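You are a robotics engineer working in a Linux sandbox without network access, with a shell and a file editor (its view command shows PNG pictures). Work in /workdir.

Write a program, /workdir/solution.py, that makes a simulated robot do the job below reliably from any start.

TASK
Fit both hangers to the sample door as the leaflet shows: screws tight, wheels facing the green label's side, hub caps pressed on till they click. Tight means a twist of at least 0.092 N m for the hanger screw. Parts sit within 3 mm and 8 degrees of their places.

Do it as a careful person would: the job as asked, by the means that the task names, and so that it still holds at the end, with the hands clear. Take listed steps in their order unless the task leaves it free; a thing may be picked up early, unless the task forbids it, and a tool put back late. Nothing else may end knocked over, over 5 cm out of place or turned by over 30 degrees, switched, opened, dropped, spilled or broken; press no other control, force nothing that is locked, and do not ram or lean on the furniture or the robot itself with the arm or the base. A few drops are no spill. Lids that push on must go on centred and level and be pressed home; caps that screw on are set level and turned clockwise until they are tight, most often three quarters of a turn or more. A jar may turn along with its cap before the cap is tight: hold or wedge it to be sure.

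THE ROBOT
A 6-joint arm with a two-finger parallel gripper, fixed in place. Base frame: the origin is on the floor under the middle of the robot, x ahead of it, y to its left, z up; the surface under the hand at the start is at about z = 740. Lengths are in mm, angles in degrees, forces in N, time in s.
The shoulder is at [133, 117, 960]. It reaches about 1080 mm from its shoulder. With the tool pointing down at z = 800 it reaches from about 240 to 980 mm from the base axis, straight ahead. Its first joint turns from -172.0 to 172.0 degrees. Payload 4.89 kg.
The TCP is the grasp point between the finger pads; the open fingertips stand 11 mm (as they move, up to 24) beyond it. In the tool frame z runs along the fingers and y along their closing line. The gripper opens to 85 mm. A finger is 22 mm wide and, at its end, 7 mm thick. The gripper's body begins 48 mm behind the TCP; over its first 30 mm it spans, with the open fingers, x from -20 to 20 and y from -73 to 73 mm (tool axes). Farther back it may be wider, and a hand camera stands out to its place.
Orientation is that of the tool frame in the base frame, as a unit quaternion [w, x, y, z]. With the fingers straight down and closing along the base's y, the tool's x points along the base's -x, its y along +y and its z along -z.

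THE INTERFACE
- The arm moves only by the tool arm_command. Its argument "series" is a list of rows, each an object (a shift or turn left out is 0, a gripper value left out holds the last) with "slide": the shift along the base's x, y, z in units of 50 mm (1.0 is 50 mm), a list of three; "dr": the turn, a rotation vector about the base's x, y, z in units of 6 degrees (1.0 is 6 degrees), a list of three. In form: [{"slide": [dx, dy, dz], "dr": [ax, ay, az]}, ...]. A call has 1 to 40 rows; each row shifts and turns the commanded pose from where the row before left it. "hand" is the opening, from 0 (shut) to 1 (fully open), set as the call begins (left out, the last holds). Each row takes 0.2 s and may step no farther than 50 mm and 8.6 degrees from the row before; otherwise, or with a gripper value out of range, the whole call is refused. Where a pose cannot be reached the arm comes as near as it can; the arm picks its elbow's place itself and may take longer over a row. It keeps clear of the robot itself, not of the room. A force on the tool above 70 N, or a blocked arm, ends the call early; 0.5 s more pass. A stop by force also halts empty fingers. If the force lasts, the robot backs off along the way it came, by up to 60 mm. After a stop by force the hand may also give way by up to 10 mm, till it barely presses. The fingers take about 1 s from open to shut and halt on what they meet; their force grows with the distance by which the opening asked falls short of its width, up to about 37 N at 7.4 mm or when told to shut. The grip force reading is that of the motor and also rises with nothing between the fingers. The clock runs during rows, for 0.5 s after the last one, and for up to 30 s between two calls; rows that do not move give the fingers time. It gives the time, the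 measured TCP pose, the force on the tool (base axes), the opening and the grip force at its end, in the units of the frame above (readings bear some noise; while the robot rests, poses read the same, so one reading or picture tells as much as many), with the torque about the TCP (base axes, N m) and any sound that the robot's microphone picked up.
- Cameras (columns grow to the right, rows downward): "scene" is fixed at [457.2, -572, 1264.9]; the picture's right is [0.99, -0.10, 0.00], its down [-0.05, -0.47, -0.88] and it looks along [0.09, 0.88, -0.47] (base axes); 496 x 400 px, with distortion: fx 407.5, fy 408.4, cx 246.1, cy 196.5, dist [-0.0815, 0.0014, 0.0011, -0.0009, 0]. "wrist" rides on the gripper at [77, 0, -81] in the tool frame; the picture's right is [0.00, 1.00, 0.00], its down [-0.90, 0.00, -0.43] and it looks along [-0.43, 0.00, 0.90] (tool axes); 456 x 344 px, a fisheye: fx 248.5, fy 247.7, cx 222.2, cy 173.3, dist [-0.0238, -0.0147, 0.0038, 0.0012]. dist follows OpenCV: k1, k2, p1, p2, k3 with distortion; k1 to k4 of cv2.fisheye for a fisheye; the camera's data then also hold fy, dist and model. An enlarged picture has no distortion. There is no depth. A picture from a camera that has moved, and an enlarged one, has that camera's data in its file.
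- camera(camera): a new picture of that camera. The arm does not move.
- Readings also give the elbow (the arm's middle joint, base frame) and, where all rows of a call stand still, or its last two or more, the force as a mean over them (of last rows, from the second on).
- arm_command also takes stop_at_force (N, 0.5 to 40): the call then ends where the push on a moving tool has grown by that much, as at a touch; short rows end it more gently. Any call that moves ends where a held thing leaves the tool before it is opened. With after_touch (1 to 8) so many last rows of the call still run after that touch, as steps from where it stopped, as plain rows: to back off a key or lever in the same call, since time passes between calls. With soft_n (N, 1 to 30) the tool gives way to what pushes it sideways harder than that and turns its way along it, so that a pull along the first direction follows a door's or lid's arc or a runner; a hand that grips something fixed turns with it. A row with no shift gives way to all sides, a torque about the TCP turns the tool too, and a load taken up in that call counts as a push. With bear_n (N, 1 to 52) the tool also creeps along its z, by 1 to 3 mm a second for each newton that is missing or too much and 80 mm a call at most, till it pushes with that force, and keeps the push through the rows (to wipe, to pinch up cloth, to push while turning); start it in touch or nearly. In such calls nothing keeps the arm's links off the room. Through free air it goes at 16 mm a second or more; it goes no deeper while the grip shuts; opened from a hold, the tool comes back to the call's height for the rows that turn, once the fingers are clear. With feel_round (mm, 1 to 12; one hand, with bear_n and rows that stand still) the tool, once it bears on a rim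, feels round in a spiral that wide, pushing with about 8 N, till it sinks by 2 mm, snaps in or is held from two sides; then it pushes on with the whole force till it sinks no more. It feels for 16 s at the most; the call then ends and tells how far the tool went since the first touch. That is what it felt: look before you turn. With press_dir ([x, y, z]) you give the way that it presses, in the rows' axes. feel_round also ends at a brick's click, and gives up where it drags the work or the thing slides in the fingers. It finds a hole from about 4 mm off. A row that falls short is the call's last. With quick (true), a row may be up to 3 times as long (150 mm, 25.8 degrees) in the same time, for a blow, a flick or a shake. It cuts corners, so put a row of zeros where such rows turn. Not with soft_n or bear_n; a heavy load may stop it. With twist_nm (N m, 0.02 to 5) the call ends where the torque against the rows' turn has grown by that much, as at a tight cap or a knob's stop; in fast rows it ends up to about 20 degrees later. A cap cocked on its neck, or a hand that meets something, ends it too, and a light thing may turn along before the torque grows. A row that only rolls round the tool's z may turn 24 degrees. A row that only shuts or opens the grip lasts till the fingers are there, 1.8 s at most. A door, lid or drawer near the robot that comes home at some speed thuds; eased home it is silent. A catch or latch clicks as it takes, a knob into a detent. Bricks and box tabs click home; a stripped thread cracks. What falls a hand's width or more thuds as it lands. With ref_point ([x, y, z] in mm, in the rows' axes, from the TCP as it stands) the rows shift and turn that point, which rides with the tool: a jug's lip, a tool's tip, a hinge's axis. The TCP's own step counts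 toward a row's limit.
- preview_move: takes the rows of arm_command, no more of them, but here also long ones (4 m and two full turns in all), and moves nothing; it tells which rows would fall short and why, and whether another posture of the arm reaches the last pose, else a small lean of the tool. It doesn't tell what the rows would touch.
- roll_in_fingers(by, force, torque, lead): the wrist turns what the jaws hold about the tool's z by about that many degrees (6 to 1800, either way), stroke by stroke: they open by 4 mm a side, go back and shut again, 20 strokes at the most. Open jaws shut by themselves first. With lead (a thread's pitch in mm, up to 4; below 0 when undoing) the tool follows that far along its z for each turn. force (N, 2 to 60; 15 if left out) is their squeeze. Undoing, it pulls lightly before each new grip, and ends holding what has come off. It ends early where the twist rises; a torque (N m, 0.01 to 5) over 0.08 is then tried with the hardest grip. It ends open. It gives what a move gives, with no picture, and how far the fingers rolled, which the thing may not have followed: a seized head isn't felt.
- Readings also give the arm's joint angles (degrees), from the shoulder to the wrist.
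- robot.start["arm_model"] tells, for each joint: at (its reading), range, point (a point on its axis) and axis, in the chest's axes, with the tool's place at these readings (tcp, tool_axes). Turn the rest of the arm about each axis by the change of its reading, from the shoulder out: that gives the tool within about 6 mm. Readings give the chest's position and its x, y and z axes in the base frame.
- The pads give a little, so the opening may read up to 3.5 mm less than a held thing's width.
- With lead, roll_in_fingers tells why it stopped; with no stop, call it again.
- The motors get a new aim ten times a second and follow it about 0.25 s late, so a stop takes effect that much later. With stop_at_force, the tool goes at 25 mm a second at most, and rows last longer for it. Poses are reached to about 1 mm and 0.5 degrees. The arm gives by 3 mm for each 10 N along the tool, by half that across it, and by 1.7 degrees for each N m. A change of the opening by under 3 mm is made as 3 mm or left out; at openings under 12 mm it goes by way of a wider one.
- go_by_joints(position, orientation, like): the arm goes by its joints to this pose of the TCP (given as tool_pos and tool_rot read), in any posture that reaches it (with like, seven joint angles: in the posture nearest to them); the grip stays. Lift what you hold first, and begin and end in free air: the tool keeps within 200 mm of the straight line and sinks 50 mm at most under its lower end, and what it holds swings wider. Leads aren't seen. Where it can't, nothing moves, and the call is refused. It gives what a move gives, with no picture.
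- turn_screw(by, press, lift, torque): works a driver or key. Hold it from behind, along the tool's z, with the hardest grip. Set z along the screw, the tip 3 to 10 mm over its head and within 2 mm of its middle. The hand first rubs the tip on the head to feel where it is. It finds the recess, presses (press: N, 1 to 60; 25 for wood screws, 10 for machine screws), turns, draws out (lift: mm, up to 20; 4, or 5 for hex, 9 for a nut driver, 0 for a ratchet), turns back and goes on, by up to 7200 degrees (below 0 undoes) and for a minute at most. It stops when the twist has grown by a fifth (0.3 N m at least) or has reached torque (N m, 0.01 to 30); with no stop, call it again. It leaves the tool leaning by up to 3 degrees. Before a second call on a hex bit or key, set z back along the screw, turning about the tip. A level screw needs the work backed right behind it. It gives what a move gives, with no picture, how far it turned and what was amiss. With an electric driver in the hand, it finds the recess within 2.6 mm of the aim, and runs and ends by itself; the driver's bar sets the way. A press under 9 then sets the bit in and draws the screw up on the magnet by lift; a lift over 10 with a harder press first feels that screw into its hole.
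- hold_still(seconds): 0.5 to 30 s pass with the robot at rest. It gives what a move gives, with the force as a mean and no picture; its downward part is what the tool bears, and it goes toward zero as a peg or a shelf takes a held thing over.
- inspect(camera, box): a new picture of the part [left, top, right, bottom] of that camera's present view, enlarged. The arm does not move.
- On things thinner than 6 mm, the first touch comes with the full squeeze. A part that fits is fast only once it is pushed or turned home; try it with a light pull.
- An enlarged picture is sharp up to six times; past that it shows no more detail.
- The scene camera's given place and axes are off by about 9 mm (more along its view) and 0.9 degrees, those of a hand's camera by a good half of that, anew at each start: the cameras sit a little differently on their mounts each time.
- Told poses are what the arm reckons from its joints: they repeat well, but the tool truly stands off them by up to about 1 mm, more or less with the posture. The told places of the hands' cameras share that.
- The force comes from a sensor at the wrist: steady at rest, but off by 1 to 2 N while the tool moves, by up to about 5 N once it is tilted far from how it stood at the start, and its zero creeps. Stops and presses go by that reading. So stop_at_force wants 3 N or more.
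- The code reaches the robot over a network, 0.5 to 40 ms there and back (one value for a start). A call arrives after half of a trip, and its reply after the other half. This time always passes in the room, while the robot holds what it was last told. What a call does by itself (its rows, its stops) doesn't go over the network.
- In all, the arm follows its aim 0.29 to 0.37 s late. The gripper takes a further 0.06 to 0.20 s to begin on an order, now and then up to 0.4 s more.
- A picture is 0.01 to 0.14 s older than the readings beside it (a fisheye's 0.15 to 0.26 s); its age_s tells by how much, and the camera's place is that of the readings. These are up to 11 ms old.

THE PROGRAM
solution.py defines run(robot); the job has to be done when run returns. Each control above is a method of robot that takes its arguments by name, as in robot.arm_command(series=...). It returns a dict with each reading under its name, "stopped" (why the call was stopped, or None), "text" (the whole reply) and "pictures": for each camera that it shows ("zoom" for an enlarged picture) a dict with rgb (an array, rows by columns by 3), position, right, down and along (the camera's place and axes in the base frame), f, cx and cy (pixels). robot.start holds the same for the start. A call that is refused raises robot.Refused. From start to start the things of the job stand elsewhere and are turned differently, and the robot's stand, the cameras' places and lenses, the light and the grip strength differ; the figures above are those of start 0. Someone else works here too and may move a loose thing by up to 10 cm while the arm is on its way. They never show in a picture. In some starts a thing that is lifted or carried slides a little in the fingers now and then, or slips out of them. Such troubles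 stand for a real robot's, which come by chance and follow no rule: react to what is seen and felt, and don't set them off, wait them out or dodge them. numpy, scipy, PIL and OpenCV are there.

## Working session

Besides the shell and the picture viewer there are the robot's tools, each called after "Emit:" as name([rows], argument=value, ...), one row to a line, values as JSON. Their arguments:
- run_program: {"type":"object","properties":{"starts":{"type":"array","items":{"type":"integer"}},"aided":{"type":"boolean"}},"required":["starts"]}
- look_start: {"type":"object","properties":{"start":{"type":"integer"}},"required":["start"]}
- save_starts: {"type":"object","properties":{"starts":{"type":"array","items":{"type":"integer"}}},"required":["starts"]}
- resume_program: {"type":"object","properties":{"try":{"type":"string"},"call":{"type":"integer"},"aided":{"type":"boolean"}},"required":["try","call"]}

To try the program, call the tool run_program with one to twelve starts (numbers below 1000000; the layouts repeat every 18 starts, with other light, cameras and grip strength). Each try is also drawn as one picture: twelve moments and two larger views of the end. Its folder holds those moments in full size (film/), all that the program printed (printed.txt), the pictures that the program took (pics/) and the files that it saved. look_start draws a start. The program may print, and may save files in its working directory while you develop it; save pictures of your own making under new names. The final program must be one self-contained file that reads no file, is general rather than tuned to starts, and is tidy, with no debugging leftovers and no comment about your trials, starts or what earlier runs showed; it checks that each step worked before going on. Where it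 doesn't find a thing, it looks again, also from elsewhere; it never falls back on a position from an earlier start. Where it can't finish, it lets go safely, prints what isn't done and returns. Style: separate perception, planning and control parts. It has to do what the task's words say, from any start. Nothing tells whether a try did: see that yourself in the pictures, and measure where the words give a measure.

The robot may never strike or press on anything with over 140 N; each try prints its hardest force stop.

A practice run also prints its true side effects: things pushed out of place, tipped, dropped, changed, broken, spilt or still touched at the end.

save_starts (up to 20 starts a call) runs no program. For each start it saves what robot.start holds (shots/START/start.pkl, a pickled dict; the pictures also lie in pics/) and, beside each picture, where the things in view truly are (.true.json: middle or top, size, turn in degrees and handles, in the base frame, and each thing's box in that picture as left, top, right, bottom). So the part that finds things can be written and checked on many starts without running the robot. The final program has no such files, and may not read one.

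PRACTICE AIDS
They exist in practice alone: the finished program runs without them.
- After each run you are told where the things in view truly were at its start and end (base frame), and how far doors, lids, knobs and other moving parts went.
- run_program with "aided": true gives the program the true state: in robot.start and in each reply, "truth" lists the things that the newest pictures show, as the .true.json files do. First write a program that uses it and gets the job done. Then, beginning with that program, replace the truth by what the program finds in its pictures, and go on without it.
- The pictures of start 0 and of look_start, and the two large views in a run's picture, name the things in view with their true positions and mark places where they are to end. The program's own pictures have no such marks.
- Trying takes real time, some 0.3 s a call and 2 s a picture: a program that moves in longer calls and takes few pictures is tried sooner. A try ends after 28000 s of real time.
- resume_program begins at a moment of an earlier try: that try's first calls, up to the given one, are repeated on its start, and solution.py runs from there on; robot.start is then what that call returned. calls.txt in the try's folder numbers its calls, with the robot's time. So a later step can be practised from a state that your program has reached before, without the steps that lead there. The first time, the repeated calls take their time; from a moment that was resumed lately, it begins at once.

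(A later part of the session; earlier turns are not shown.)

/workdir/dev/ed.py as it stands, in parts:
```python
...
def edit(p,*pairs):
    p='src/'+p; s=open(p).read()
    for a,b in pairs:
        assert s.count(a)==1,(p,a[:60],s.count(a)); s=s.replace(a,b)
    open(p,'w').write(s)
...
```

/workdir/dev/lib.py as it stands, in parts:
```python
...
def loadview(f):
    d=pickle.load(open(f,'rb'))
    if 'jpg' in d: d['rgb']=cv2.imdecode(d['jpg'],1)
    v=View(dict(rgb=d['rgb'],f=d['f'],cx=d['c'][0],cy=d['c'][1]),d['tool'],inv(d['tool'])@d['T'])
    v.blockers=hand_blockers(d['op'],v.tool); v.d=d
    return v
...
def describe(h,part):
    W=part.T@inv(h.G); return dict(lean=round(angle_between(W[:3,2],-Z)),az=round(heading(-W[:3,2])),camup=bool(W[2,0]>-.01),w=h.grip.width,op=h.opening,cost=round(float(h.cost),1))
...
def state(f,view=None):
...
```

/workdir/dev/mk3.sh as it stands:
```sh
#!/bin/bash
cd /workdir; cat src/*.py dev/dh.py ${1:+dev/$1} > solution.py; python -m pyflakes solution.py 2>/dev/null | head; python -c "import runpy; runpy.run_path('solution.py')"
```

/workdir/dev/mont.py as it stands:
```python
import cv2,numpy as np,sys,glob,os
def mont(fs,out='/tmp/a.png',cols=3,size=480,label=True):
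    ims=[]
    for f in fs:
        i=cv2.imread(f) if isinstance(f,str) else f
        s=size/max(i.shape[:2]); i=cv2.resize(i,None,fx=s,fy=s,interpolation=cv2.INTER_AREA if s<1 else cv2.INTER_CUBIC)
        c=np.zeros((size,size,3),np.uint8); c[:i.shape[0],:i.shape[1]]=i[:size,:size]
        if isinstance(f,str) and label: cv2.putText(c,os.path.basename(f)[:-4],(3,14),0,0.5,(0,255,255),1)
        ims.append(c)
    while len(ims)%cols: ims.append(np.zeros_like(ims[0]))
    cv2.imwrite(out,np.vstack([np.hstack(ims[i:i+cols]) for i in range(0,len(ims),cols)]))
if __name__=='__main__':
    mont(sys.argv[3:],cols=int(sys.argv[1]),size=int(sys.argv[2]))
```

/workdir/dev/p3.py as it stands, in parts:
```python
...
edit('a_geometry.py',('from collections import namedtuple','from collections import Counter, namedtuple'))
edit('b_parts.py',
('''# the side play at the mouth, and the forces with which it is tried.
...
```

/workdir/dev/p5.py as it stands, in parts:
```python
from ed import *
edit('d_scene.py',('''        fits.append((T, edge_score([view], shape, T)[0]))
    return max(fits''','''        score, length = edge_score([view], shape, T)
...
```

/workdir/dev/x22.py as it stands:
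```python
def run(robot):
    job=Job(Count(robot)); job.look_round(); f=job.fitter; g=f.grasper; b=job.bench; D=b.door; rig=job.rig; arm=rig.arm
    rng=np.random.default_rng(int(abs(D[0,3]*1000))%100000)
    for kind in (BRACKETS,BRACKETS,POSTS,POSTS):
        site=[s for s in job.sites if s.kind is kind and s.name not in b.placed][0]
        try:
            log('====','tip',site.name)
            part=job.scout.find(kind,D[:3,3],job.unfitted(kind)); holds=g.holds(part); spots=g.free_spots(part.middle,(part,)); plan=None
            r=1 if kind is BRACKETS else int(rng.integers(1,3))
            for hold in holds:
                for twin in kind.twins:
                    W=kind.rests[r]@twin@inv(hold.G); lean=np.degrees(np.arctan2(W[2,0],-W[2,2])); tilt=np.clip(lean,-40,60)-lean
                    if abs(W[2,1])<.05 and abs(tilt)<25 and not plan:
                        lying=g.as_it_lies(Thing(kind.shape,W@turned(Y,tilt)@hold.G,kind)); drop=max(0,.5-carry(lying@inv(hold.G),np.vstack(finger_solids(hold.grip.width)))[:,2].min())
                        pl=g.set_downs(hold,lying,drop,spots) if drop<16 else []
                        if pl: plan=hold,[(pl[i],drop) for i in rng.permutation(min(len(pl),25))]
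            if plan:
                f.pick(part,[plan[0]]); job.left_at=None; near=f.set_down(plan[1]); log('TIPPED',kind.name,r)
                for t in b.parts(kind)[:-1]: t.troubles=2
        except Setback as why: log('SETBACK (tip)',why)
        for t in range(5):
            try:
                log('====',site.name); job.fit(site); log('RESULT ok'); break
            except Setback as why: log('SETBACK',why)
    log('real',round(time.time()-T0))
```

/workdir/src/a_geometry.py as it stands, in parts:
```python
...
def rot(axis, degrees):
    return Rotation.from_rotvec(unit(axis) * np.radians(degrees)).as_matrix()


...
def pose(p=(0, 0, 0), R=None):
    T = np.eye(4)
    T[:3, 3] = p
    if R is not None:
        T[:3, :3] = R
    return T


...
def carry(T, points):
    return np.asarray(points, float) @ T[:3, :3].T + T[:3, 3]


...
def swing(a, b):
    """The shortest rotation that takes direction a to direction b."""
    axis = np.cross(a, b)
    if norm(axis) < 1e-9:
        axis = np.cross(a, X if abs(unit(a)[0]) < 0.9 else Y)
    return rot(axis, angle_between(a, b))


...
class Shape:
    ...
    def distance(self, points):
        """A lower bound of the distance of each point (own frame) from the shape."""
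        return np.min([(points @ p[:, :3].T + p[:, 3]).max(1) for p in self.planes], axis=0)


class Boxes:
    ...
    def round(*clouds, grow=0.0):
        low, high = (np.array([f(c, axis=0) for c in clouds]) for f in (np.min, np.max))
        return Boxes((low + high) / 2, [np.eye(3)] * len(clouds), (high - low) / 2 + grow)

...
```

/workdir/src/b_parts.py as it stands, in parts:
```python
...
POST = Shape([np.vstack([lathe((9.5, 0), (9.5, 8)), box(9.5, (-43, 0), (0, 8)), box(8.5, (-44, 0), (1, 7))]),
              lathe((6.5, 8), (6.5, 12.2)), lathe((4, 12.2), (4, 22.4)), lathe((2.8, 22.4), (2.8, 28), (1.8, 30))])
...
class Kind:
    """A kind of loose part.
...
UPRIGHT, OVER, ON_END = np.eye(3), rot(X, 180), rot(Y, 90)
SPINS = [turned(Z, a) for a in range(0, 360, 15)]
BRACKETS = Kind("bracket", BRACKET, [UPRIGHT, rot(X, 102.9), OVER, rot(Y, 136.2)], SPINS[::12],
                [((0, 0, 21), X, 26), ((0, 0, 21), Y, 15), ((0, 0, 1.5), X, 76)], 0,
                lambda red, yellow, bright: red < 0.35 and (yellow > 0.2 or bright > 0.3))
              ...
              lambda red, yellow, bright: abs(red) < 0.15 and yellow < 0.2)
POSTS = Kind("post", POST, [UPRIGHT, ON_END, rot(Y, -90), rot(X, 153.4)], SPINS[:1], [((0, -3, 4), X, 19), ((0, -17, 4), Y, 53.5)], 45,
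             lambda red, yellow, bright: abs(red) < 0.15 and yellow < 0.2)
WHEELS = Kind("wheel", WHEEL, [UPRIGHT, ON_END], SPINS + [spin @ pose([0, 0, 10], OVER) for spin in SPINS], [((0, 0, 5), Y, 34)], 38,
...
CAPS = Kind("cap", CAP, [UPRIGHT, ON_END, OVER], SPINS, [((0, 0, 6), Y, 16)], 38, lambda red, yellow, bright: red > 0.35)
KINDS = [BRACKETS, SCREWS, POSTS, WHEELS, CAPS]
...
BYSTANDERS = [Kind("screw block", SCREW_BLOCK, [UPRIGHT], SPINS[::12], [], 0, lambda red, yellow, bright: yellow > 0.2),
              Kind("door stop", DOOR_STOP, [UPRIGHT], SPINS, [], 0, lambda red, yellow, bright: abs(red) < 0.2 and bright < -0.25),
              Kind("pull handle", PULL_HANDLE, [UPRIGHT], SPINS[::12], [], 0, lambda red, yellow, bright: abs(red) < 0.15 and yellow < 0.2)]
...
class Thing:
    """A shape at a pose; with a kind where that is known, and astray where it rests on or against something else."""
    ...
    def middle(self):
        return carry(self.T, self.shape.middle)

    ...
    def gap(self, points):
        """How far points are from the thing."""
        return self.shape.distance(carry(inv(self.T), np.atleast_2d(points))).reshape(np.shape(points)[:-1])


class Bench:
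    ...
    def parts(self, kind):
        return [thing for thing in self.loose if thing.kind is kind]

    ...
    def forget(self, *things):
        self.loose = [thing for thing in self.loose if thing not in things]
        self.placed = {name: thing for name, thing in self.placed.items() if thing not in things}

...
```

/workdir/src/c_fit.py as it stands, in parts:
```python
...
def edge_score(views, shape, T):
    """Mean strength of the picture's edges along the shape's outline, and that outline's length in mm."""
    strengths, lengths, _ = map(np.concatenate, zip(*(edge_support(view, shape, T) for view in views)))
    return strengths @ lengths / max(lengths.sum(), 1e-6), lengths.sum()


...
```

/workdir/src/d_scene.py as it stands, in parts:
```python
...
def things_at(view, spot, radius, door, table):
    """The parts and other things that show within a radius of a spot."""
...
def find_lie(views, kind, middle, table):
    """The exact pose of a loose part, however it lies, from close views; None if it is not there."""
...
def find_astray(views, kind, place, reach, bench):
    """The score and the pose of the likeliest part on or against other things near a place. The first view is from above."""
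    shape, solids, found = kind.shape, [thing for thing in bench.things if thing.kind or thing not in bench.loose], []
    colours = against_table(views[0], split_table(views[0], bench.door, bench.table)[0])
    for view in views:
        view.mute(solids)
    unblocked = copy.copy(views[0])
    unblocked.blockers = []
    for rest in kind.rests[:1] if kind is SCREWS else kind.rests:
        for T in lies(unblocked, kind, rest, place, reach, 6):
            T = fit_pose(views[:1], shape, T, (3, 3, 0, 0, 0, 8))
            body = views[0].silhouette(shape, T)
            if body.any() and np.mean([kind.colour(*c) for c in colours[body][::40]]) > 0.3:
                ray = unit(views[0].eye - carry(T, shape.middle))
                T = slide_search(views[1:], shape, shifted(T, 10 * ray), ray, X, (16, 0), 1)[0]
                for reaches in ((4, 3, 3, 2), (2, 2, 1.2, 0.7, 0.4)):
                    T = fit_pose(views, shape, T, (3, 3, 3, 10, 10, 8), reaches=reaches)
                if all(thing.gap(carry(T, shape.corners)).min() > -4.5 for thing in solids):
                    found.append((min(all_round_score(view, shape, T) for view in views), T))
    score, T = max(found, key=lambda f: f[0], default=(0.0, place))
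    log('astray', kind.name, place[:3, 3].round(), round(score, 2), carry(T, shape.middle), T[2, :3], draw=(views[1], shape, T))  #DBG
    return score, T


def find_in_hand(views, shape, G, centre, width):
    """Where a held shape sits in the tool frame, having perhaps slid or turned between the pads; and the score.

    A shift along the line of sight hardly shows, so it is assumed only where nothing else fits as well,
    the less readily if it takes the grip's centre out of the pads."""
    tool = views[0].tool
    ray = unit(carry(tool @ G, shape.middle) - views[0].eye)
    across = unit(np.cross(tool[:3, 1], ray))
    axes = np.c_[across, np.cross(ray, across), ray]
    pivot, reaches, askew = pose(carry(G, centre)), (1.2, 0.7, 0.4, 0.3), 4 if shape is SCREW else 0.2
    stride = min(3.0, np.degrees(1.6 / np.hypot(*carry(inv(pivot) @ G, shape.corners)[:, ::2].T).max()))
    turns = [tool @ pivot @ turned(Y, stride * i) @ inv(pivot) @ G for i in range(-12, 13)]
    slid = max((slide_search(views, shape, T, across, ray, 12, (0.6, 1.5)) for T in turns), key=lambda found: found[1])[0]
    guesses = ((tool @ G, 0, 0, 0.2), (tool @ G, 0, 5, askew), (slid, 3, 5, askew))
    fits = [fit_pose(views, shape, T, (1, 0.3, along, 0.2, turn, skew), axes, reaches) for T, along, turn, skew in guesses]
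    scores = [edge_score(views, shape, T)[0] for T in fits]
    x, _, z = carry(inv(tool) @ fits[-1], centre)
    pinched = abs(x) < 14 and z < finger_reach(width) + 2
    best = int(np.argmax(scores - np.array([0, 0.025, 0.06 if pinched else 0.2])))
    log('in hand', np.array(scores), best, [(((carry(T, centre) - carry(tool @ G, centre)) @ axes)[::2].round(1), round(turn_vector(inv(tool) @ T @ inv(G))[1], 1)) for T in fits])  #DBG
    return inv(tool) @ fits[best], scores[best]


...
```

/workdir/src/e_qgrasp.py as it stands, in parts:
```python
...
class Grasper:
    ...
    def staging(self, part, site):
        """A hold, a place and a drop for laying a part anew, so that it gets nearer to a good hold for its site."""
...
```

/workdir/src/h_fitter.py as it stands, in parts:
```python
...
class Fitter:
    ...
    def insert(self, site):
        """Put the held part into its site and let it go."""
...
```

View /tmp/a.png

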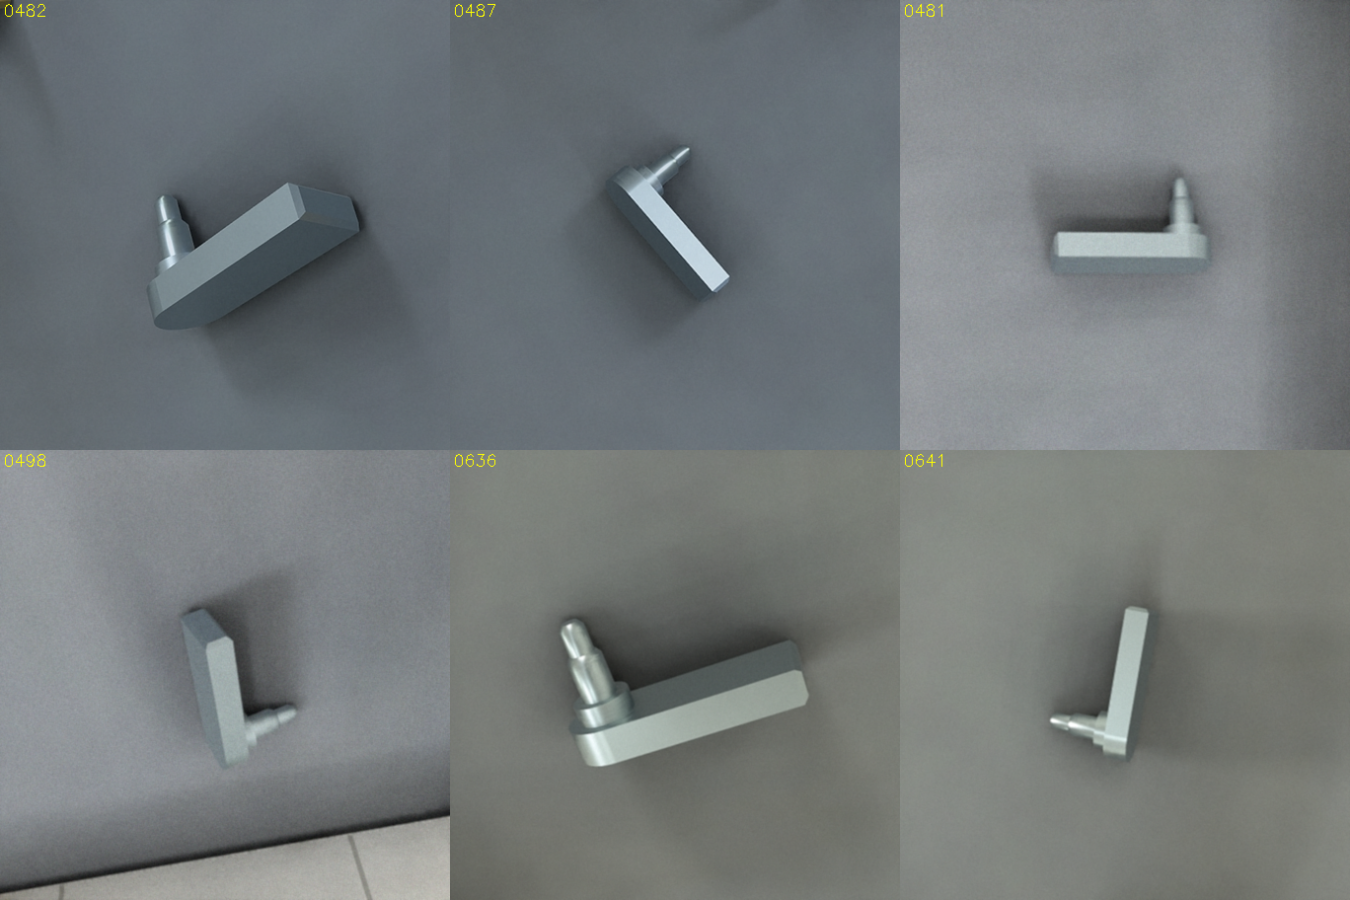

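```bash
cd /workdir && cat > /tmp/t12.py <<'E'
import sys; sys.path.insert(0,'/workdir/dev')
from lib import *
rng=np.random.default_rng(0)
for kind in KINDS:
    sh=kind.shape; lo,hi=sh.corners.min(0),sh.corners.max(0); P=rng.uniform(lo,hi,(200000,3)); ins=sh.distance(P)<0
    if kind is BRACKETS: ins&=~((abs(P[:,0])<10)&(abs(P[:,1])<4.5)&(P[:,2]>3))
    if kind is CAPS: ins&=~((np.hypot(*P[:,:2].T)<3)&(P[:,2]<8))
    com=P[ins].mean(0); h=ConvexHull(sh.corners); out={}
    for eq in np.unique(h.equations.round(4),axis=0):
        n=eq[:3]; on=sh.corners[abs(sh.corners@n+eq[3])<.02]; B=swing(Z,n)[:,:2]
        try: hh=ConvexHull(on@B)
        except Exception: continue
        m=-(hh.equations@np.r_[com@B,1]).max(); ht=-(com@n+eq[3])
        if m>0:
            known=max((r@tw)[2,:3]@-n for r in kind.rests for tw in kind.twins)
            key=round(n[2],2) if kind.round else tuple(n.round(2))
            out[key]=(round(np.degrees(np.arctan2(m,ht)),1),round(np.degrees(np.arccos(min(known,1))),1))
    print(kind.name,com); [print('   down',np.array(k),'margin deg',v[0],'off known',v[1]) for k,v in out.items()]
E
python /tmp/t12.py; for s in 59 72; do echo "## $s"; grep -nE "pull handle', \[|astray post.* 0\.[3-9]" runs/051_start$s/log.txt | cut -c1-170 | head -14; done
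```

```text
bracket [ 0.01 -0.02  7.7 ]
   down [-0.69 -0.    0.72] margin deg 9.9 off known 0.3
   down [ 0.   -0.97  0.22] margin deg 32.8 off known 0.4
   down [-0. -0. -1.] margin deg 59.3 off known 0.0
   down [0. 0. 1.] margin deg 21.2 off known 0.0
   down [-0.    0.97  0.22] margin deg 32.8 off known 0.4
   down [ 0.69 -0.    0.72] margin deg 9.9 off known 0.3
screw [ 0.01  0.01 -3.35]
   down -0.14 margin deg 7.4 off known 7.4
   down 0.81 margin deg 0.6 off known 35.5
   down -1.0 margin deg 7.1 off known 82.0
   down 1.0 margin deg 21.0 off known 0.0
post [ -0.   -15.62   5.53]
   down [-1.  0. -0.] margin deg 14.6 off known 0.0
   down [-0.95  0.    0.32] margin deg 4.0 off known 18.5
   down [-0. -1. -0.] margin deg 3.0 off known 63.4
   down [-0.   -0.47  0.88] margin deg 18.0 off known 1.6
   down [ 0.  0. -1.] margin deg 59.8 off known 0.0
   down [0.95 0.   0.32] margin deg 4.0 off known 18.5
   down [1. 0. 0.] margin deg 14.5 off known 0.0
wheel [ 0.01 -0.01  4.99]
   down -0.0 margin deg 5.0 off known 5.0
   down -1.0 margin deg 71.6 off known 0.0
   down 1.0 margin deg 71.6 off known 0.0
cap [ 0.   -0.02  5.58]
   down -0.0 margin deg 4.9 off known 5.0
   down -1.0 margin deg 54.9 off known 0.0
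   down 1.0 margin deg 51.3 off known 0.0
## 59
38:[96] examined [ 496. -652.  740.] [('pull handle', [ 494., -651.])]
142:[508] astray post [902.  42. 740.] 0.31 [907.95  44.02 735.81] [-0.06  0.31 -0.95]
172:[571] astray post [902.  42. 740.] 0.34 [900.01  39.63 747.98] [-0.99 -0.16  0.02]
176:[589] astray post [ 869. -169.  845.] 0.19 [ 877.92 -175.05  857.27] [-0.1   0.51 -0.86]
178:[598] astray post [ 901. -208.  740.] 0.17 [ 881.25 -195.51  734.49] [-0.21  0.52 -0.83]
180:[607] astray post [ 806. -233.  845.] 0.17 [ 840.78 -183.51  853.79] [-0.03  0.43 -0.9 ]
196:[645] astray post [ 718. -392.  740.] 0.24 [ 691.94 -417.55  753.61] [-0.93  0.33 -0.14]
198:[654] astray post [ 507. -233.  740.] 0.21 [ 501.83 -225.9   741.42] [-0.06  0.55 -0.83]
203:[664] astray post [ 562. -305.  740.] 0.16 [ 576.16 -316.5   742.83] [ 0.99  0.02 -0.15]
215:[702] astray post [ 494. -651.  740.] 0.31 [ 487.37 -639.35  753.73] [ 0.98  0.17 -0.1 ]
231:[744] astray post [902.  42. 740.] 0.35 [897.87  31.98 746.78] [-1.   -0.07  0.01]
256:[809] astray post [902.  42. 740.] 0.35 [899.97  39.94 747.84] [-0.99 -0.13  0.01]
258:[818] astray post [ 830. -137.  740.] 0.23 [ 857.29 -107.36  752.62] [-0.9   0.31 -0.31]
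260:[827] astray post [ 869. -169.  845.] 0.18 [ 878.24 -174.72  858.3 ] [-0.03  0.56 -0.83]
## 72
36:[91] examined [ 761. -211.  740.] [('pull handle', [ 759., -211.])]
129:[498] astray post [579. 281. 740.] 0.34 [579.93 291.7  745.7 ] [ 1.   -0.02 -0.02]
133:[516] astray post [475. 311. 740.] 0.19 [465.28 310.26 740.23] [ 0.13  0.5  -0.86]
157:[606] astray post [579. 281. 740.] 0.38 [579.91 291.37 746.58] [ 1.   -0.05 -0.02]
159:[615] astray post [685. 305. 845.] 0.15 [694.1  353.36 858.03] [-0.03  0.52 -0.85]
161:[624] astray post [475. 311. 740.] 0.18 [465.01 311.88 742.85] [ 0.11  0.59 -0.8 ]
174:[670] astray post [735. 390. 740.] 0.33 [755.69 433.27 747.05] [ 0.21 -0.11  0.97]
181:[689] astray post [735. 130. 740.] 0.26 [718.81 148.85 731.07] [ 0.52  0.31 -0.79]
183:[698] astray post [803. 266. 740.] 0.13 [813.75 255.62 737.76] [-0.11  0.42 -0.9 ]
185:[707] astray post [495. -37. 740.] 0.14 [514.92 -34.49 738.21] [-0.03  0.32 -0.95]
187:[716] astray post [ 551. -103.  740.] 0.14 [ 554.97 -114.1   737.9 ] [-0.17  0.41 -0.9 ]
189:[725] astray post [ 759. -211.  740.] 0.4 [ 729.9  -214.92  751.31] [-0.96  0.12  0.26]
198:[757] examined [ 710. -124.  740.] [('pull handle', [ 709., -124.])]
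208:[785] astray post [ 709. -124.  740.] 0.4 [ 682.18 -138.9   752.46] [-0.96 -0.01  0.3 ]
```

```bash
cd /workdir && cat dev/ed.py && python - <<'E'
import sys; sys.path.insert(0,'dev')
from ed import *
edit('b_parts.py',('''POSTS = Kind("post", POST, [UPRIGHT, ON_END, rot(Y, -90), rot(X, 153.4)], SPINS[:1], [((0, -3, 4), X, 19), ((0, -17, 4), Y, 53.5)], 45,
             lambda''','''POSTS = Kind("post", POST, [UPRIGHT, *(rot(Y, a) for a in (90, -90, 108.5, -108.5)), rot(X, 152)], SPINS[:1],
             [((0, -3, 4), X, 19), ((0, -17, 4), Y, 53.5)], 45, lambda'''))
edit('d_scene.py',('''                if all(thing.gap(carry(T, shape.corners)).min() > -4.5 for thing in solids):
''','''                points = carry(T, shape.points)
                if min(points[:, 2].min() - bench.table, *(thing.gap(points).min() for thing in solids)) > -4.5:
'''),
('''    scores = [edge_score(views, shape, T)[0] for T in fits]
''','''    scores, lengths = np.transpose([edge_score(views, shape, T) for T in fits])
    scores *= np.minimum(1, lengths / (0.7 * lengths.max() + 1e-6))
'''))
E
grep -n "152\|153.4" src/b_parts.py; python - <<'E'
import sys; sys.path.insert(0,'/workdir/dev')
from lib import *
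h=ConvexHull(POST.corners); e=np.unique(h.equations.round(4),axis=0); print([ (x[:3],round(np.degrees(np.arctan2(-x[1],x[2])),1)) for x in e if abs(x[0])<.1 and x[1]<-.3 and x[2]>.7])
E
grep -n "astray post.* 0\.[3-9][0-9]* \[" runs/051_start59/log.txt | grep -v "902\.  42" | cut -c1-120;  ls runs/051_start72/s0[4-7]*.pkl runs/051_start72/v07[12]*.pkl runs/051_start59/s0[4-9]*.pkl runs/051_start59/v09[34]*.pkl
```

```text
import os; os.chdir('/workdir')
def edit(p,*pairs):
    p='src/'+p; s=open(p).read()
    for a,b in pairs:
        assert s.count(a)==1,(p,a[:60],s.count(a)); s=s.replace(a,b)
    open(p,'w').write(s)
def between(p,a,b,new):
    p='src/'+p; s=open(p).read(); i=s.index(a); j=s.index(b,i+1) if b else len(s); open(p,'w').write(s[:i]+new+s[j:])
82:POSTS = Kind("post", POST, [UPRIGHT, *(rot(Y, a) for a in (90, -90, 108.5, -108.5)), rot(X, 152)], SPINS[:1],
[(array([-0.04, -0.46,  0.89]), np.float64(27.6)), (array([ 0.  , -0.71,  0.71]), np.float64(45.0)), (array([-0.  , -0.47,  0.88]), np.float64(28.1)), (array([ 0.04, -0.46,  0.89]), np.float64(27.6))]
215:[702] astray post [ 494. -651.  740.] 0.31 [ 487.37 -639.35  753.73] [ 0.98  0.17 -0.1 ]
287:[945] astray post [ 494. -651.  740.] 0.44 [ 487.43 -633.75  751.23] [1.   0.01 0.01]
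303:[1009] astray post [ 491. -539.  740.] 0.39 [ 504.49 -544.68  752.81] [-1.    0.05  0.04]
326:[1092] astray post [ 491. -539.  740.] 0.37 [ 464.18 -524.51  751.54] [ 0.96 -0.06  0.27]
342:[1164] astray post [ 718. -392.  740.] 0.32 [ 712.   -435.54  744.8 ] [-0.15  0.09  0.99]
401:[1314] astray post [ 491. -539.  740.] 0.35 [ 492.14 -512.56  749.08] [ 0.25  0.23 -0.94]
403:[1323] astray post [ 535. -417.  740.] 0.44 [ 548.62 -386.4   741.86] [ 0.99 -0.11  0.02]
429:[1440] astray post [905.  45. 740.] 0.37 [908.59  45.07 732.83] [ 0.23  0.27 -0.94]
522:[1708] astray post [963.  48. 740.] 0.3 [960.85  46.45 749.21] [-1.   -0.08  0.01]
544:[1772] astray post [963.  48. 740.] 0.34 [956.96  39.42 748.29] [-1.   -0.06  0.  ]
572:[1848] astray post [ 718. -392.  740.] 0.31 [ 704.06 -420.99  747.71] [-0.94  0.35  0.03]
600:[1908] astray post [ 491. -539.  740.] 0.35 [ 492.65 -511.5   749.76] [ 0.25  0.24 -0.94]
635:[1975] astray post [965.  51. 740.] 0.37 [967.3   49.69 733.24] [-0.05  0.26 -0.96]
679:[2089] astray post [ 539. -414.  740.] 0.32 [ 530.34 -398.2   745.54] [0.9  0.43 0.03]
690:[2110] astray post [ 491. -539.  740.] 0.35 [ 507.96 -563.94  749.24] [ 0.97 -0.15  0.2 ]
739:[2267] astray post [ 718. -392.  740.] 0.33 [ 712.09 -447.06  752.95] [-0.1  -0.14  0.98]
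765:[2378] astray post [ 491. -539.  740.] 0.35 [ 466.18 -524.85  751.73] [-0.94  0.2   0.27]
767:[2387] astray post [966.  49. 740.] 0.33 [957.15  39.57 748.22] [-1.   -0.08  0.03]
828:[2539] astray post [ 539. -413.  740.] 0.35 [ 508.31 -420.38  745.83] [0.54 0.84 0.02]
842:[2587] astray post [ 491. -539.  740.] 0.35 [ 492.36 -513.49  748.74] [ 0.24  0.25 -0.94]
844:[2596] astray post [962.  49. 740.] 0.36 [957.25  39.41 747.58] [-1.   -0.07  0.01]
runs/051_start59/s0436.pkl
runs/051_start59/s0473.pkl
runs/051_start59/v0930.pkl
runs/051_start59/v0931.pkl
runs/051_start59/v0935.pkl
runs/051_start59/v0939.pkl
runs/051_start59/v0940.pkl
runs/051_start59/v0941.pkl
runs/051_start59/v0945.pkl
runs/051_start72/s0430.pkl
runs/051_start72/s0466.pkl
runs/051_start72/v0711.pkl
runs/051_start72/v0712.pkl
runs/051_start72/v0716.pkl
runs/051_start72/v0720.pkl
runs/051_start72/v0721.pkl
runs/051_start72/v0725.pkl
```

```bash
cd /workdir && cat > /tmp/t13.py <<'E'
import sys,time; sys.path.insert(0,'/workdir/dev')
from lib import *
def views(job,d,ns,but=()):
    out=[]
    for n in ns:
        v=loadview(f'/workdir/runs/{d}/v{n:04d}.pkl'); b=job.bench
        v.blockers+=[(t.shape,t.T,1.0 if t in b.loose else -.5) for t in [*b.placed.values(),*(t for t in b.loose if t.kind)] if t not in but]; out.append(v)
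    return out
for d,s,ns in (('051_start59',473,(941,945)),('051_start72',466,(721,725))):
    job=state(f'/workdir/runs/{d}/s{s:04d}.pkl'); b=job.bench; h=b.parts(BYSTANDERS[2])[0]
    sc,T=find_astray(views(job,d,ns),POSTS,pose([*h.middle[:2],b.table],h.T[:3,:3]),np.array([66,17.6]),b); print(d,'handle as post',round(sc,2),T[:3,3],h.gap(carry(T,POST.points)).min(),h.gap(carry(T,POST.middle)))
for d,s,ns,n2 in (('051_start59',473,(478,482),487),('051_start77',627,(632,636),641),('051_start72',466,None,481)):
    job=state(f'/workdir/runs/{d}/s{s:04d}.pkl'); b=job.bench; p=b.parts(POSTS)[-1]; b.forget(p)
    if ns:
        vs=views(job,d,ns); T=find_lie(vs,POSTS,p.middle,b.table); print(d,'lie',None if T is None else (T[2,:3],edge_score(vs,POST,T)))
    print([(t.kind and t.kind.name,t.T[2,:3]) for t in things_at(views(job,d,[n2])[0],np.r_[p.middle[:2],b.table],30,b.door,b.table)])
    p=Thing(POST,pose([*p.middle[:2],b.table],rot(Z,77))@POSTS.rests[3+(s%2)],POSTS); b.loose.append(p)
    st=job.fitter.grasper.staging(p,[x for x in job.sites if x.kind is POSTS][0]); print(st and (describe(st[0],p),st[1][2,:3],st[2]))
E
time V=1 python /tmp/t13.py 2>&1 | grep -v "^identify.*True" | cut -c1-200
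```

```text
astray post [ 494. -651.  740.] 0.44 [ 487.43 -633.75  751.23] [1.   0.01 0.01]
051_start59 handle as post 0.44 [ 487.82 -656.61  751.35] -3.498460298052123 3.145288428357617
astray post [ 759. -211.  740.] 0.39 [ 783.53 -213.37  752.16] [ 1.   -0.08 -0.05]
051_start72 handle as post 0.39 [ 764.93 -200.09  751.51] -3.496165417399766 1.770248038691193
lie post [(-53, np.float64(0.22)), (48, np.float64(0.39)), (36, np.float64(0.36)), (170, np.float64(0.61)), (44, np.float64(0.39)), (-3, np.float64(0.29))]
051_start59 lie (array([-0.95,  0.  , -0.32]), (np.float64(0.6084021836536524), np.float64(550.7326681475683)))
identify [902.  42.] [14. 26.] False {'bracket': 0.0, 'screw': np.float64(0.18), 'post': np.float64(0.46), 'wheel': np.float64(0.43), 'door stop': 0, 'pull handle': 0}
[(None, array([0., 0., 1.]))]
({'lean': 45, 'az': -103, 'camup': True, 'w': 53.5, 'op': 65.5, 'cost': 1.5}, array([ 0.51, -0.  ,  0.86]), np.float64(6.163784507837711))
lie post [(-72, np.float64(0.21)), (52, np.float64(0.38)), (37, np.float64(0.37)), (198, np.float64(0.64)), (78, np.float64(0.44)), (-27, np.float64(0.25))]
051_start77 lie (array([-0.95,  0.  , -0.32]), (np.float64(0.6439715436061056), np.float64(574.2206442653725)))
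identify [906. -20.] [26. 13.] False {'bracket': 0.0, 'screw': np.float64(0.28), 'post': np.float64(0.51), 'wheel': np.float64(0.18), 'door stop': 0, 'pull handle': 0}
[(None, array([0., 0., 1.]))]
({'lean': 38, 'az': 77, 'camup': True, 'w': 53.5, 'op': 65.5, 'cost': 2.2}, array([1., 0., 0.]), np.float64(0.6356017535098744))
identify [579. 281.] [25. 13.] False {'bracket': 0.0, 'screw': 0, 'post': np.float64(0.37), 'wheel': np.float64(0.19), 'door stop': 0, 'pull handle': 0}
[(None, array([0., 0., 1.]))]
({'lean': 38, 'az': -103, 'camup': True, 'w': 53.5, 'op': 65.5, 'cost': 2.1}, array([-1., -0.,  0.]), np.float64(0.6356017535099205))
real	1m21.739s
user	1m26.622s
sys	0m2.786s
```

```bash
cd /workdir && python - <<'E'
import sys; sys.path.insert(0,'dev')
from ed import *
edit('d_scene.py',('''                points = carry(T, shape.points)
                if min(points[:, 2].min() - bench.table, *(thing.gap(points).min() for thing in solids)) > -4.5:
''','''                points = carry(T, shape.points)
                gaps = [thing.gap(points).min() - 1.5 * (thing.kind in BYSTANDERS) for thing in solids]
                if min(points[:, 2].min() - bench.table, *gaps) > -4.5:
'''))
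E
cat > /tmp/t14.py <<'E'
exec(open('/tmp/t13.py').read().split("for d,s,ns in")[0])
for d,s,ns in (('051_start59',473,(941,945)),('051_start72',466,(721,725))):
    job=state(f'/workdir/runs/{d}/s{s:04d}.pkl'); b=job.bench; h=b.parts(BYSTANDERS[2])[0]
    sc,T=find_astray(views(job,d,ns),POSTS,pose([*h.middle[:2],b.table],h.T[:3,:3]),np.array([66,17.6]),b)
for d,s,ns in (('051_start59',473,(504,508)),('051_start59',473,(567,571)),('051_start77',627,(654,658)),('051_start72',466,(494,498)),('051_start72',466,(602,606))):
    job=state(f'/workdir/runs/{d}/s{s:04d}.pkl'); b=job.bench; p=b.parts(POSTS)[-1]; b.forget(p); t=time.time()
    vs=views(job,d,ns); find_astray(vs,POSTS,pose([*p.middle[:2],b.table]),np.array([25,25]),b); print(time.time()-t)
    vs=views(job,d,ns); T=find_lie(vs,POSTS,p.middle,b.table)
E
time V=1 python /tmp/t14.py 2>&1 | sed 's/np.float64//g' | cut -c1-200
```

```text
astray post [ 494. -651.  740.] 0.33 [ 457.58 -655.09  755.61] [-0.13  0.53 -0.84]
astray post [ 759. -211.  740.] 0.14 [ 733.06 -216.51  753.43] [-0.19  0.02  0.98]
astray post [901.  39. 740.] 0.61 [899.12  35.32 745.93] [-0.95 -0.03 -0.31]
12.43388295173645
lie post [(-53, (0.22)), (84, (0.45)), (47, (0.39)), (195, (0.65)), (87, (0.47)), (9, (0.32))]
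astray post [901.  39. 740.] 0.54 [899.66  35.08 744.26] [-0.95 -0.04 -0.31]
12.073484420776367
lie post [(-21, (0.27)), (48, (0.39)), (39, (0.38)), (186, (0.64)), (76, (0.45)), (14, (0.33))]
astray post [901. -17. 739.] 0.59 [897.21 -14.98 746.31] [-0.95 -0.   -0.31]
12.495498657226562
lie post [(22, (0.33)), (96, (0.45)), (70, (0.43)), (197, (0.64)), (96, (0.47)), (13, (0.33))]
astray post [580. 285. 740.] 0.56 [579.93 288.38 746.51] [ 0.95 -0.   -0.31]
11.771528244018555
lie post [(-2, (0.3)), (51, (0.41)), (60, (0.42)), (59, (0.41)), (153, (0.58)), (30, (0.36))]
astray post [580. 285. 740.] 0.56 [579.94 288.19 746.46] [ 0.95  0.   -0.31]
12.101543188095093
lie post [(-7, (0.29)), (56, (0.42)), (67, (0.44)), (56, (0.41)), (151, (0.57)), (34, (0.37))]
real	1m53.403s
user	2m22.354s
sys	0m2.338s
```

```bash
cd /workdir && sed -i "s/^        site=\[s for s in job.sites if s.kind is kind and s.name not in b.placed\]\[0\]/&\n        if site.host not in b.placed or NC[0]>1500: break/; s/int(rng.integers(1,3))/int(rng.integers(1,5))/" dev/x22.py && dev/mk3.sh x22.py
```

```text
(no output)
```

Emit:
run_program(starts=[59,65,72,80,81,82], aided=true)

```text
start 59: the program ran to its end; ended at 1145 s after 702 calls; force stops 0; side effects: none; picture: runs/052_start59/film.png
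truly, at the start (base frame, mm): hanger bracket middle [945.0, -264.0, 753.0], turned -26.0 degrees; axle post middle [654.0, -238.0, 755.0], turned 2.0 degrees; nylon wheel middle [696.0, -442.0, 745.0], turned 26.0 degrees; hanger bracket middle [859.0, -327.0, 753.0], turned -16.0 degrees; axle post middle [768.0, 2.0, 755.0], turned -130.0 degrees; nylon wheel middle [737.0, -85.0, 745.0], turned 68.0 degrees; hub cap middle [445.0, -448.0, 745.0], turned 107.0 degrees; hub cap middle [787.0, -141.0, 745.0], turned -62.0 degrees; rubber door stop middle [407.0, -562.0, 750.0], turned -135.0 degrees; electric cross screwdriver middle [604.0, -529.0, 899.0], turned -133.0 degrees; fittings box lid flap middle [321.0, -636.0, 741.0], turned to 0.0 degrees (shut 90.0, open 0.0); fittings box left lid wing middle [177.0, -617.0, 741.0], turned to 0.0 degrees (shut 90.0, open 0.0); way bar (green end pushed in: it drives in; red: o middle [601.0, -526.0, 848.0], slid to 5.0 (shut -5.0, open 5.0); screw block middle [537.0, -410.0, 750.0], turned -135.0 degrees; fittings box lid middle [256.0, -701.0, 741.0], turned to 0.0 degrees (shut 90.0, open 0.0)
truly, at the end (base frame, mm): hanger bracket middle [856.0, -184.0, 855.0], turned 45.0 degrees; axle post middle [848.0, -177.0, 872.0], turned -135.0 degrees; hanger bracket middle [693.0, -346.0, 855.0], turned 45.0 degrees; axle post middle [685.0, -339.0, 872.0], turned -135.0 degrees; nylon wheel middle [737.0, -85.0, 745.0], turned 68.0 degrees; hanger screw middle [476.0, -387.0, 743.0], turned 84.0 degrees; hub cap middle [445.0, -448.0, 745.0], turned 107.0 degrees; hanger screw middle [605.0, -403.0, 743.0], turned 118.0 degrees; hanger screw middle [561.0, -306.0, 744.0], turned -131.0 degrees; hub cap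 middle [787.0, -141.0, 745.0], turned -62.0 degrees; electric cross screwdriver middle [604.0, -529.0, 899.0], turned -133.0 degrees; way bar (green end pushed in: it drives in; red: o middle [601.0, -526.0, 848.0], slid to 5.0 (shut -5.0, open 5.0); screw block middle [537.0, -410.0, 750.0], turned -135.0 degrees; electric cross screwdriver shaft middle [605.0, -530.0, 795.0], turned to -0.0 degrees (shut 0.0, open 360.0); tool block middle [605.0, -530.0, 775.0], turned -133.0 degrees; hanger leaflet middle [976.0, -494.0, 873.0], turned -132.0 degrees
truly, parts that move: fittings box lid flap turns from 90 (shut) to 0 (open) degrees: 0 at the start, 0 to 0 on the way, 0 at the end; fittings box left lid wing turns from 90 (shut) to 0 (open) degrees: 0 at the start, 0 to 0 on the way, 0 at the end; way bar (green end pushed in: it drives in; red: o slides from -5 (shut) to 5 (open) mm: 5 at the start, 5 to 5 on the way, 5 at the end; fittings box lid turns from 90 (shut) to 0 (open) degrees: 0 at the start, 0 to 0 on the way, 0 at the end; electric cross screwdriver shaft turns from 0 (shut) to 360 (open) degrees: -0 at the start, -0 to -0 on the way, -0 at the end

start 65: the program ran to its end; ended at 1055 s after 633 calls; force stops 0; side effects: none; picture: runs/052_start65/film.png
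truly, at the start (base frame, mm): hanger bracket middle [540.0, 364.0, 753.0], turned 100.0 degrees; axle post middle [568.0, 296.0, 755.0], turned -89.0 degrees; nylon wheel middle [498.0, 533.0, 745.0], turned -114.0 degrees; hanger bracket middle [750.0, 686.0, 753.0], turned 125.0 degrees; axle post middle [589.0, 644.0, 755.0], turned -126.0 degrees; nylon wheel middle [818.0, 509.0, 745.0], turned -17.0 degrees; hanger screw middle [638.0, 9.0, 743.0], turned -33.0 degrees; hanger screw middle [497.0, 174.0, 743.0], turned 129.0 degrees; hub cap middle [812.0, 372.0, 745.0], turned 97.0 degrees; hanger screw middle [514.0, 46.0, 743.0], turned -136.0 degrees; hub cap middle [500.0, 283.0, 745.0], turned 67.0 degrees
truly, at the end (base frame, mm): hanger bracket middle [685.0, 475.0, 855.0], turned 90.0 degrees; axle post middle [675.0, 475.0, 872.0], turned -90.0 degrees; nylon wheel middle [498.0, 533.0, 745.0], turned -114.0 degrees; hanger bracket middle [750.0, 774.0, 753.0], turned 121.0 degrees; axle post middle [589.0, 644.0, 755.0], turned -126.0 degrees; nylon wheel middle [818.0, 509.0, 745.0], turned -17.0 degrees; hanger screw middle [638.0, 9.0, 743.0], turned -33.0 degrees; hanger screw middle [497.0, 174.0, 743.0], turned 129.0 degrees; hub cap middle [812.0, 372.0, 745.0], turned 97.0 degrees; hanger screw middle [578.0, 434.0, 743.0], turned -155.0 degrees; hanger screw middle [514.0, 46.0, 743.0], turned -136.0 degrees; hub cap middle [500.0, 283.0, 745.0], turned 67.0 degrees; electric cross screwdriver middle [760.0, 157.0, 899.0], turned -83.0 degrees; hanger leaflet middle [973.0, 490.0, 873.0], turned -84.0 degrees; way bar (green end pushed in: it drives in; red: o middle [756.0, 156.0, 848.0], slid to 5.0 (shut -5.0, open 5.0); electric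 cross screwdriver shaft middle [761.0, 157.0, 795.0], turned to -0.0 degrees (shut 0.0, open 360.0)
truly, parts that move: way bar (green end pushed in: it drives in; red: o slides from -5 (shut) to 5 (open) mm: 5 at the start, 5 to 5 on the way, 5 at the end; electric cross screwdriver shaft turns from 0 (shut) to 360 (open) degrees: -0 at the start, -0 to -0 on the way, -0 at the end; fittings box right lid wing turns from 90 (shut) to 0 (open) degrees: 0 at the start, 0 to 0 on the way, 0 at the end; fittings box left lid wing turns from 90 (shut) to 0 (open) degrees: 0 at the start, 0 to 0 on the way, 0 at the end; fittings box lid flap turns from 90 (shut) to 0 (open) degrees: 0 at the start, 0 to 0 on the way, 0 at the end; fittings box left back ear turns from 90 (shut) to 0 (open) degrees: 0 at the start, 0 to 0 on the way, 0 at the end; fittings box lid turns from 90 (shut) to 0 (open) degrees: 0 at the start, 0 to 0 on the way, 0 at the end

start 72: the program ran to its end; ended at 879 s after 576 calls; force stops 0; side effects: none; picture: runs/052_start72/film.png
truly, at the start (base frame, mm): hanger bracket middle [578.0, 464.0, 753.0], turned 155.0 degrees; axle post middle [796.0, 518.0, 755.0], turned 99.0 degrees; nylon wheel middle [649.0, 615.0, 745.0], turned -91.0 degrees; hanger bracket middle [592.0, 227.0, 753.0], turned -94.0 degrees; axle post middle [582.0, 323.0, 755.0], turned -138.0 degrees; nylon wheel middle [767.0, 451.0, 745.0], turned 10.0 degrees; hanger screw middle [497.0, -36.0, 743.0], turned -115.0 degrees; hanger screw middle [550.0, -101.0, 743.0], turned 173.0 degrees; hub cap middle [841.0, 152.0, 745.0], turned 164.0 degrees
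truly, at the end (base frame, mm): hanger bracket middle [685.0, 145.0, 855.0], turned -90.0 degrees; axle post middle [674.0, 145.0, 872.0], turned -90.0 degrees; nylon wheel middle [649.0, 615.0, 745.0], turned -91.0 degrees; hanger bracket middle [685.0, 375.0, 855.0], turned -90.0 degrees; axle post middle [674.0, 376.0, 872.0], turned -90.0 degrees; hanger screw middle [497.0, -36.0, 743.0], turned -115.0 degrees; hanger screw middle [550.0, -101.0, 743.0], turned 173.0 degrees; hanger screw middle [805.0, 267.0, 743.0], turned -156.0 degrees; hub cap middle [841.0, 152.0, 745.0], turned 164.0 degrees; electric cross screwdriver middle [856.0, -28.0, 899.0], turned -73.0 degrees; screw block middle [620.0, -10.0, 750.0], turned -90.0 degrees; way bar (green end pushed in: it drives in; red: o middle [851.0, -29.0, 848.0], slid to 5.0 (shut -5.0, open 5.0); electric cross screwdriver shaft middle [856.0, -28.0, 795.0], turned to -0.0 degrees (shut 0.0, open 360.0); tool block middle [857.0, -28.0, 775.0], turned -73.0 degrees; hanger leaflet middle [993.0, 292.0, 873.0], turned -86.0 degrees; rubber door stop middle [635.0, -210.0, 750.0], turned -90.0 degrees
truly, parts that move: way bar (green end pushed in: it drives in; red: o slides from -5 (shut) to 5 (open) mm: 5 at the start, 5 to 5 on the way, 5 at the end; electric cross screwdriver shaft turns from 0 (shut) to 360 (open) degrees: -0 at the start, -0 to -0 on the way, -0 at the end; fittings box lid flap turns from 90 (shut) to 0 (open) degrees: 0 at the start, 0 to 0 on the way, 0 at the end

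start 80: the program ran to its end; ended at 792 s after 527 calls; force stops 0; side effects: none; picture: runs/052_start80/film.png
truly, at the start (base frame, mm): hanger bracket middle [450.0, 670.0, 753.0], turned -17.0 degrees; axle post middle [508.0, 597.0, 755.0], turned -60.0 degrees; nylon wheel middle [571.0, 363.0, 745.0], turned -82.0 degrees; hanger bracket middle [519.0, 442.0, 753.0], turned 18.0 degrees; axle post middle [583.0, 559.0, 755.0], turned 99.0 degrees; nylon wheel middle [710.0, 308.0, 745.0], turned 126.0 degrees; hanger screw middle [576.0, 319.0, 743.0], turned 139.0 degrees; hanger screw middle [508.0, 263.0, 743.0], turned 145.0 degrees; hub cap middle [591.0, 431.0, 745.0], turned -53.0 degrees; hanger screw middle [521.0, 387.0, 743.0], turned 61.0 degrees; hanger screw middle [486.0, 331.0, 743.0], turned -152.0 degrees; hub cap middle [417.0, 326.0, 745.0], turned 108.0 degrees; electric cross screwdriver middle [652.0, 16.0, 899.0], turned -84.0 degrees; way bar (green end pushed in: it drives in; red: o middle [647.0, 16.0, 848.0], slid to 5.0 (shut -5.0, open 5.0); tool block middle [653.0, 16.0, 775.0], turned -84.0 degrees; rubber door stop middle [585.0, -110.0, 750.0], turned -90.0 degrees
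truly, at the end (base frame, mm): hanger bracket middle [635.0, 245.0, 855.0], turned -90.0 degrees; axle post middle [624.0, 475.0, 872.0], turned -90.0 degrees; nylon wheel middle [571.0, 363.0, 745.0], turned -82.0 degrees; hanger bracket middle [635.0, 475.0, 855.0], turned -90.0 degrees; axle post middle [624.0, 245.0, 872.0], turned -90.0 degrees; hanger screw middle [576.0, 319.0, 743.0], turned 139.0 degrees; hanger screw middle [508.0, 263.0, 743.0], turned 145.0 degrees; hub cap middle [591.0, 431.0, 745.0], turned -53.0 degrees; hanger screw middle [521.0, 387.0, 743.0], turned 61.0 degrees; hanger screw middle [486.0, 331.0, 743.0], turned -152.0 degrees; hub cap middle [417.0, 326.0, 745.0], turned 108.0 degrees; electric cross screwdriver middle [652.0, 16.0, 899.0], turned -84.0 degrees; way bar (green end pushed in: it drives in; red: o middle [647.0, 16.0, 848.0], slid to 5.0 (shut -5.0, open 5.0); screw block middle [570.0, 90.0, 750.0], turned -90.0 degrees; electric cross screwdriver shaft middle [652.0, 16.0, 795.0], turned to -0.0 degrees (shut 0.0, open 360.0); tool block middle [653.0, 16.0, 775.0], turned -84.0 degrees
truly, parts that move: way bar (green end pushed in: it drives in; red: o slides from -5 (shut) to 5 (open) mm: 5 at the start, 5 to 5 on the way, 5 at the end; electric cross screwdriver shaft turns from 0 (shut) to 360 (open) degrees: -0 at the start, -0 to -0 on the way, -0 at the end

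start 81: the program ran to its end; ended at 845 s after 575 calls; force stops 0; side effects: none; picture: runs/052_start81/film.png
truly, at the start (base frame, mm): hanger bracket middle [676.0, 556.0, 753.0], turned -5.0 degrees; axle post middle [587.0, 666.0, 755.0], turned 27.0 degrees; nylon wheel middle [698.0, 408.0, 745.0], turned 15.0 degrees; hanger bracket middle [538.0, 383.0, 753.0], turned 30.0 degrees; axle post middle [603.0, 245.0, 755.0], turned -47.0 degrees; nylon wheel middle [642.0, 333.0, 745.0], turned -104.0 degrees; hub cap middle [784.0, 150.0, 745.0], turned 41.0 degrees; hub cap middle [554.0, 119.0, 745.0], turned -59.0 degrees
truly, at the end (base frame, mm): hanger bracket middle [735.0, 245.0, 855.0], turned -90.0 degrees; axle post middle [724.0, 245.0, 872.0], turned -90.0 degrees; nylon wheel middle [698.0, 408.0, 745.0], turned 15.0 degrees; hanger bracket middle [735.0, 475.0, 855.0], turned -90.0 degrees; axle post middle [724.0, 475.0, 872.0], turned -90.0 degrees; nylon wheel middle [642.0, 333.0, 745.0], turned -104.0 degrees; hanger screw middle [650.0, 419.0, 743.0], turned -127.0 degrees; hanger screw middle [625.0, 163.0, 743.0], turned -102.0 degrees; hub cap middle [784.0, 150.0, 745.0], turned 41.0 degrees; hanger screw middle [595.0, 68.0, 743.0], turned -175.0 degrees; hub cap middle [554.0, 119.0, 745.0], turned -59.0 degrees; electric cross screwdriver middle [771.0, 44.0, 899.0], turned -87.0 degrees; way bar (green end pushed in: it drives in; red: o middle [766.0, 43.0, 848.0], slid to 5.0 (shut -5.0, open 5.0); screw block middle [670.0, 90.0, 750.0], turned -90.0 degrees; electric cross screwdriver shaft middle [772.0, 44.0, 795.0], turned to -0.0 degrees (shut 0.0, open 360.0); tool block middle [772.0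, 44.0, 775.0], turned -87.0 degrees
truly, parts that move: way bar (green end pushed in: it drives in; red: o slides from -5 (shut) to 5 (open) mm: 5 at the start, 5 to 5 on the way, 5 at the end; electric cross screwdriver shaft turns from 0 (shut) to 360 (open) degrees: -0 at the start, -0 to -0 on the way, -0 at the end; fittings box lid flap turns from 90 (shut) to 0 (open) degrees: 0 at the start, 0 to 0 on the way, 0 at the end; fittings box left lid wing turns from 90 (shut) to 0 (open) degrees: 0 at the start, 0 to 0 on the way, 0 at the end; fittings box lid turns from 90 (shut) to 0 (open) degrees: 0 at the start, 0 to 0 on the way, 0 at the end

start 82: the program ran to its end; ended at 1016 s after 674 calls; force stops 0; side effects: none; picture: runs/052_start82/film.png
truly, at the start (base frame, mm): hanger bracket middle [513.0, 770.0, 753.0], turned 54.0 degrees; axle post middle [621.0, 631.0, 755.0], turned 52.0 degrees; nylon wheel middle [523.0, 453.0, 745.0], turned 68.0 degrees; hanger bracket middle [405.0, 429.0, 753.0], turned 107.0 degrees; axle post middle [441.0, 581.0, 755.0], turned -8.0 degrees; nylon wheel middle [427.0, 235.0, 745.0], turned 0.0 degrees; hanger screw middle [447.0, 138.0, 743.0], turned 152.0 degrees; hub cap middle [531.0, 360.0, 745.0], turned 108.0 degrees
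truly, at the end (base frame, mm): hanger bracket middle [585.0, 295.0, 855.0], turned -90.0 degrees; axle post middle [575.0, 295.0, 872.0], turned -90.0 degrees; nylon wheel middle [523.0, 453.0, 745.0], turned 68.0 degrees; hanger bracket middle [585.0, 525.0, 855.0], turned -90.0 degrees; axle post middle [574.0, 525.0, 872.0], turned -90.0 degrees; nylon wheel middle [427.0, 235.0, 745.0], turned 0.0 degrees; hanger screw middle [467.0, 440.0, 743.0], turned 69.0 degrees; hanger screw middle [473.0, 218.0, 743.0], turned 142.0 degrees; hanger screw middle [447.0, 138.0, 743.0], turned 152.0 degrees; hanger screw middle [472.0, 364.0, 743.0], turned -117.0 degrees; hub cap middle [531.0, 360.0, 745.0], turned 108.0 degrees; electric cross screwdriver middle [710.0, 169.0, 899.0], turned -74.0 degrees; way bar (green end pushed in: it drives in; red: o middle [705.0, 168.0, 848.0], slid to 5.0 (shut -5.0, open 5.0); electric cross screwdriver shaft middle [710.0, 169.0, 795.0], turned to -0.0 degrees (shut 0.0, open 360.0); screw block middle [520.0, 140.0, 750.0], turned -90.0 degrees; tool block middle [711.0, 169.0, 775.0], turned -74.0 degrees
truly, parts that move: way bar (green end pushed in: it drives in; red: o slides from -5 (shut) to 5 (open) mm: 5 at the start, 5 to 5 on the way, 5 at the end; electric cross screwdriver shaft turns from 0 (shut) to 360 (open) degrees: -0 at the start, -0 to -0 on the way, -0 at the end; fittings box lid flap turns from 90 (shut) to 0 (open) degrees: 0 at the start, 0 to 0 on the way, 0 at the end; fittings box left lid wing turns from 90 (shut) to 0 (open) degrees: 0 at the start, 0 to 0 on the way, 0 at the end
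```

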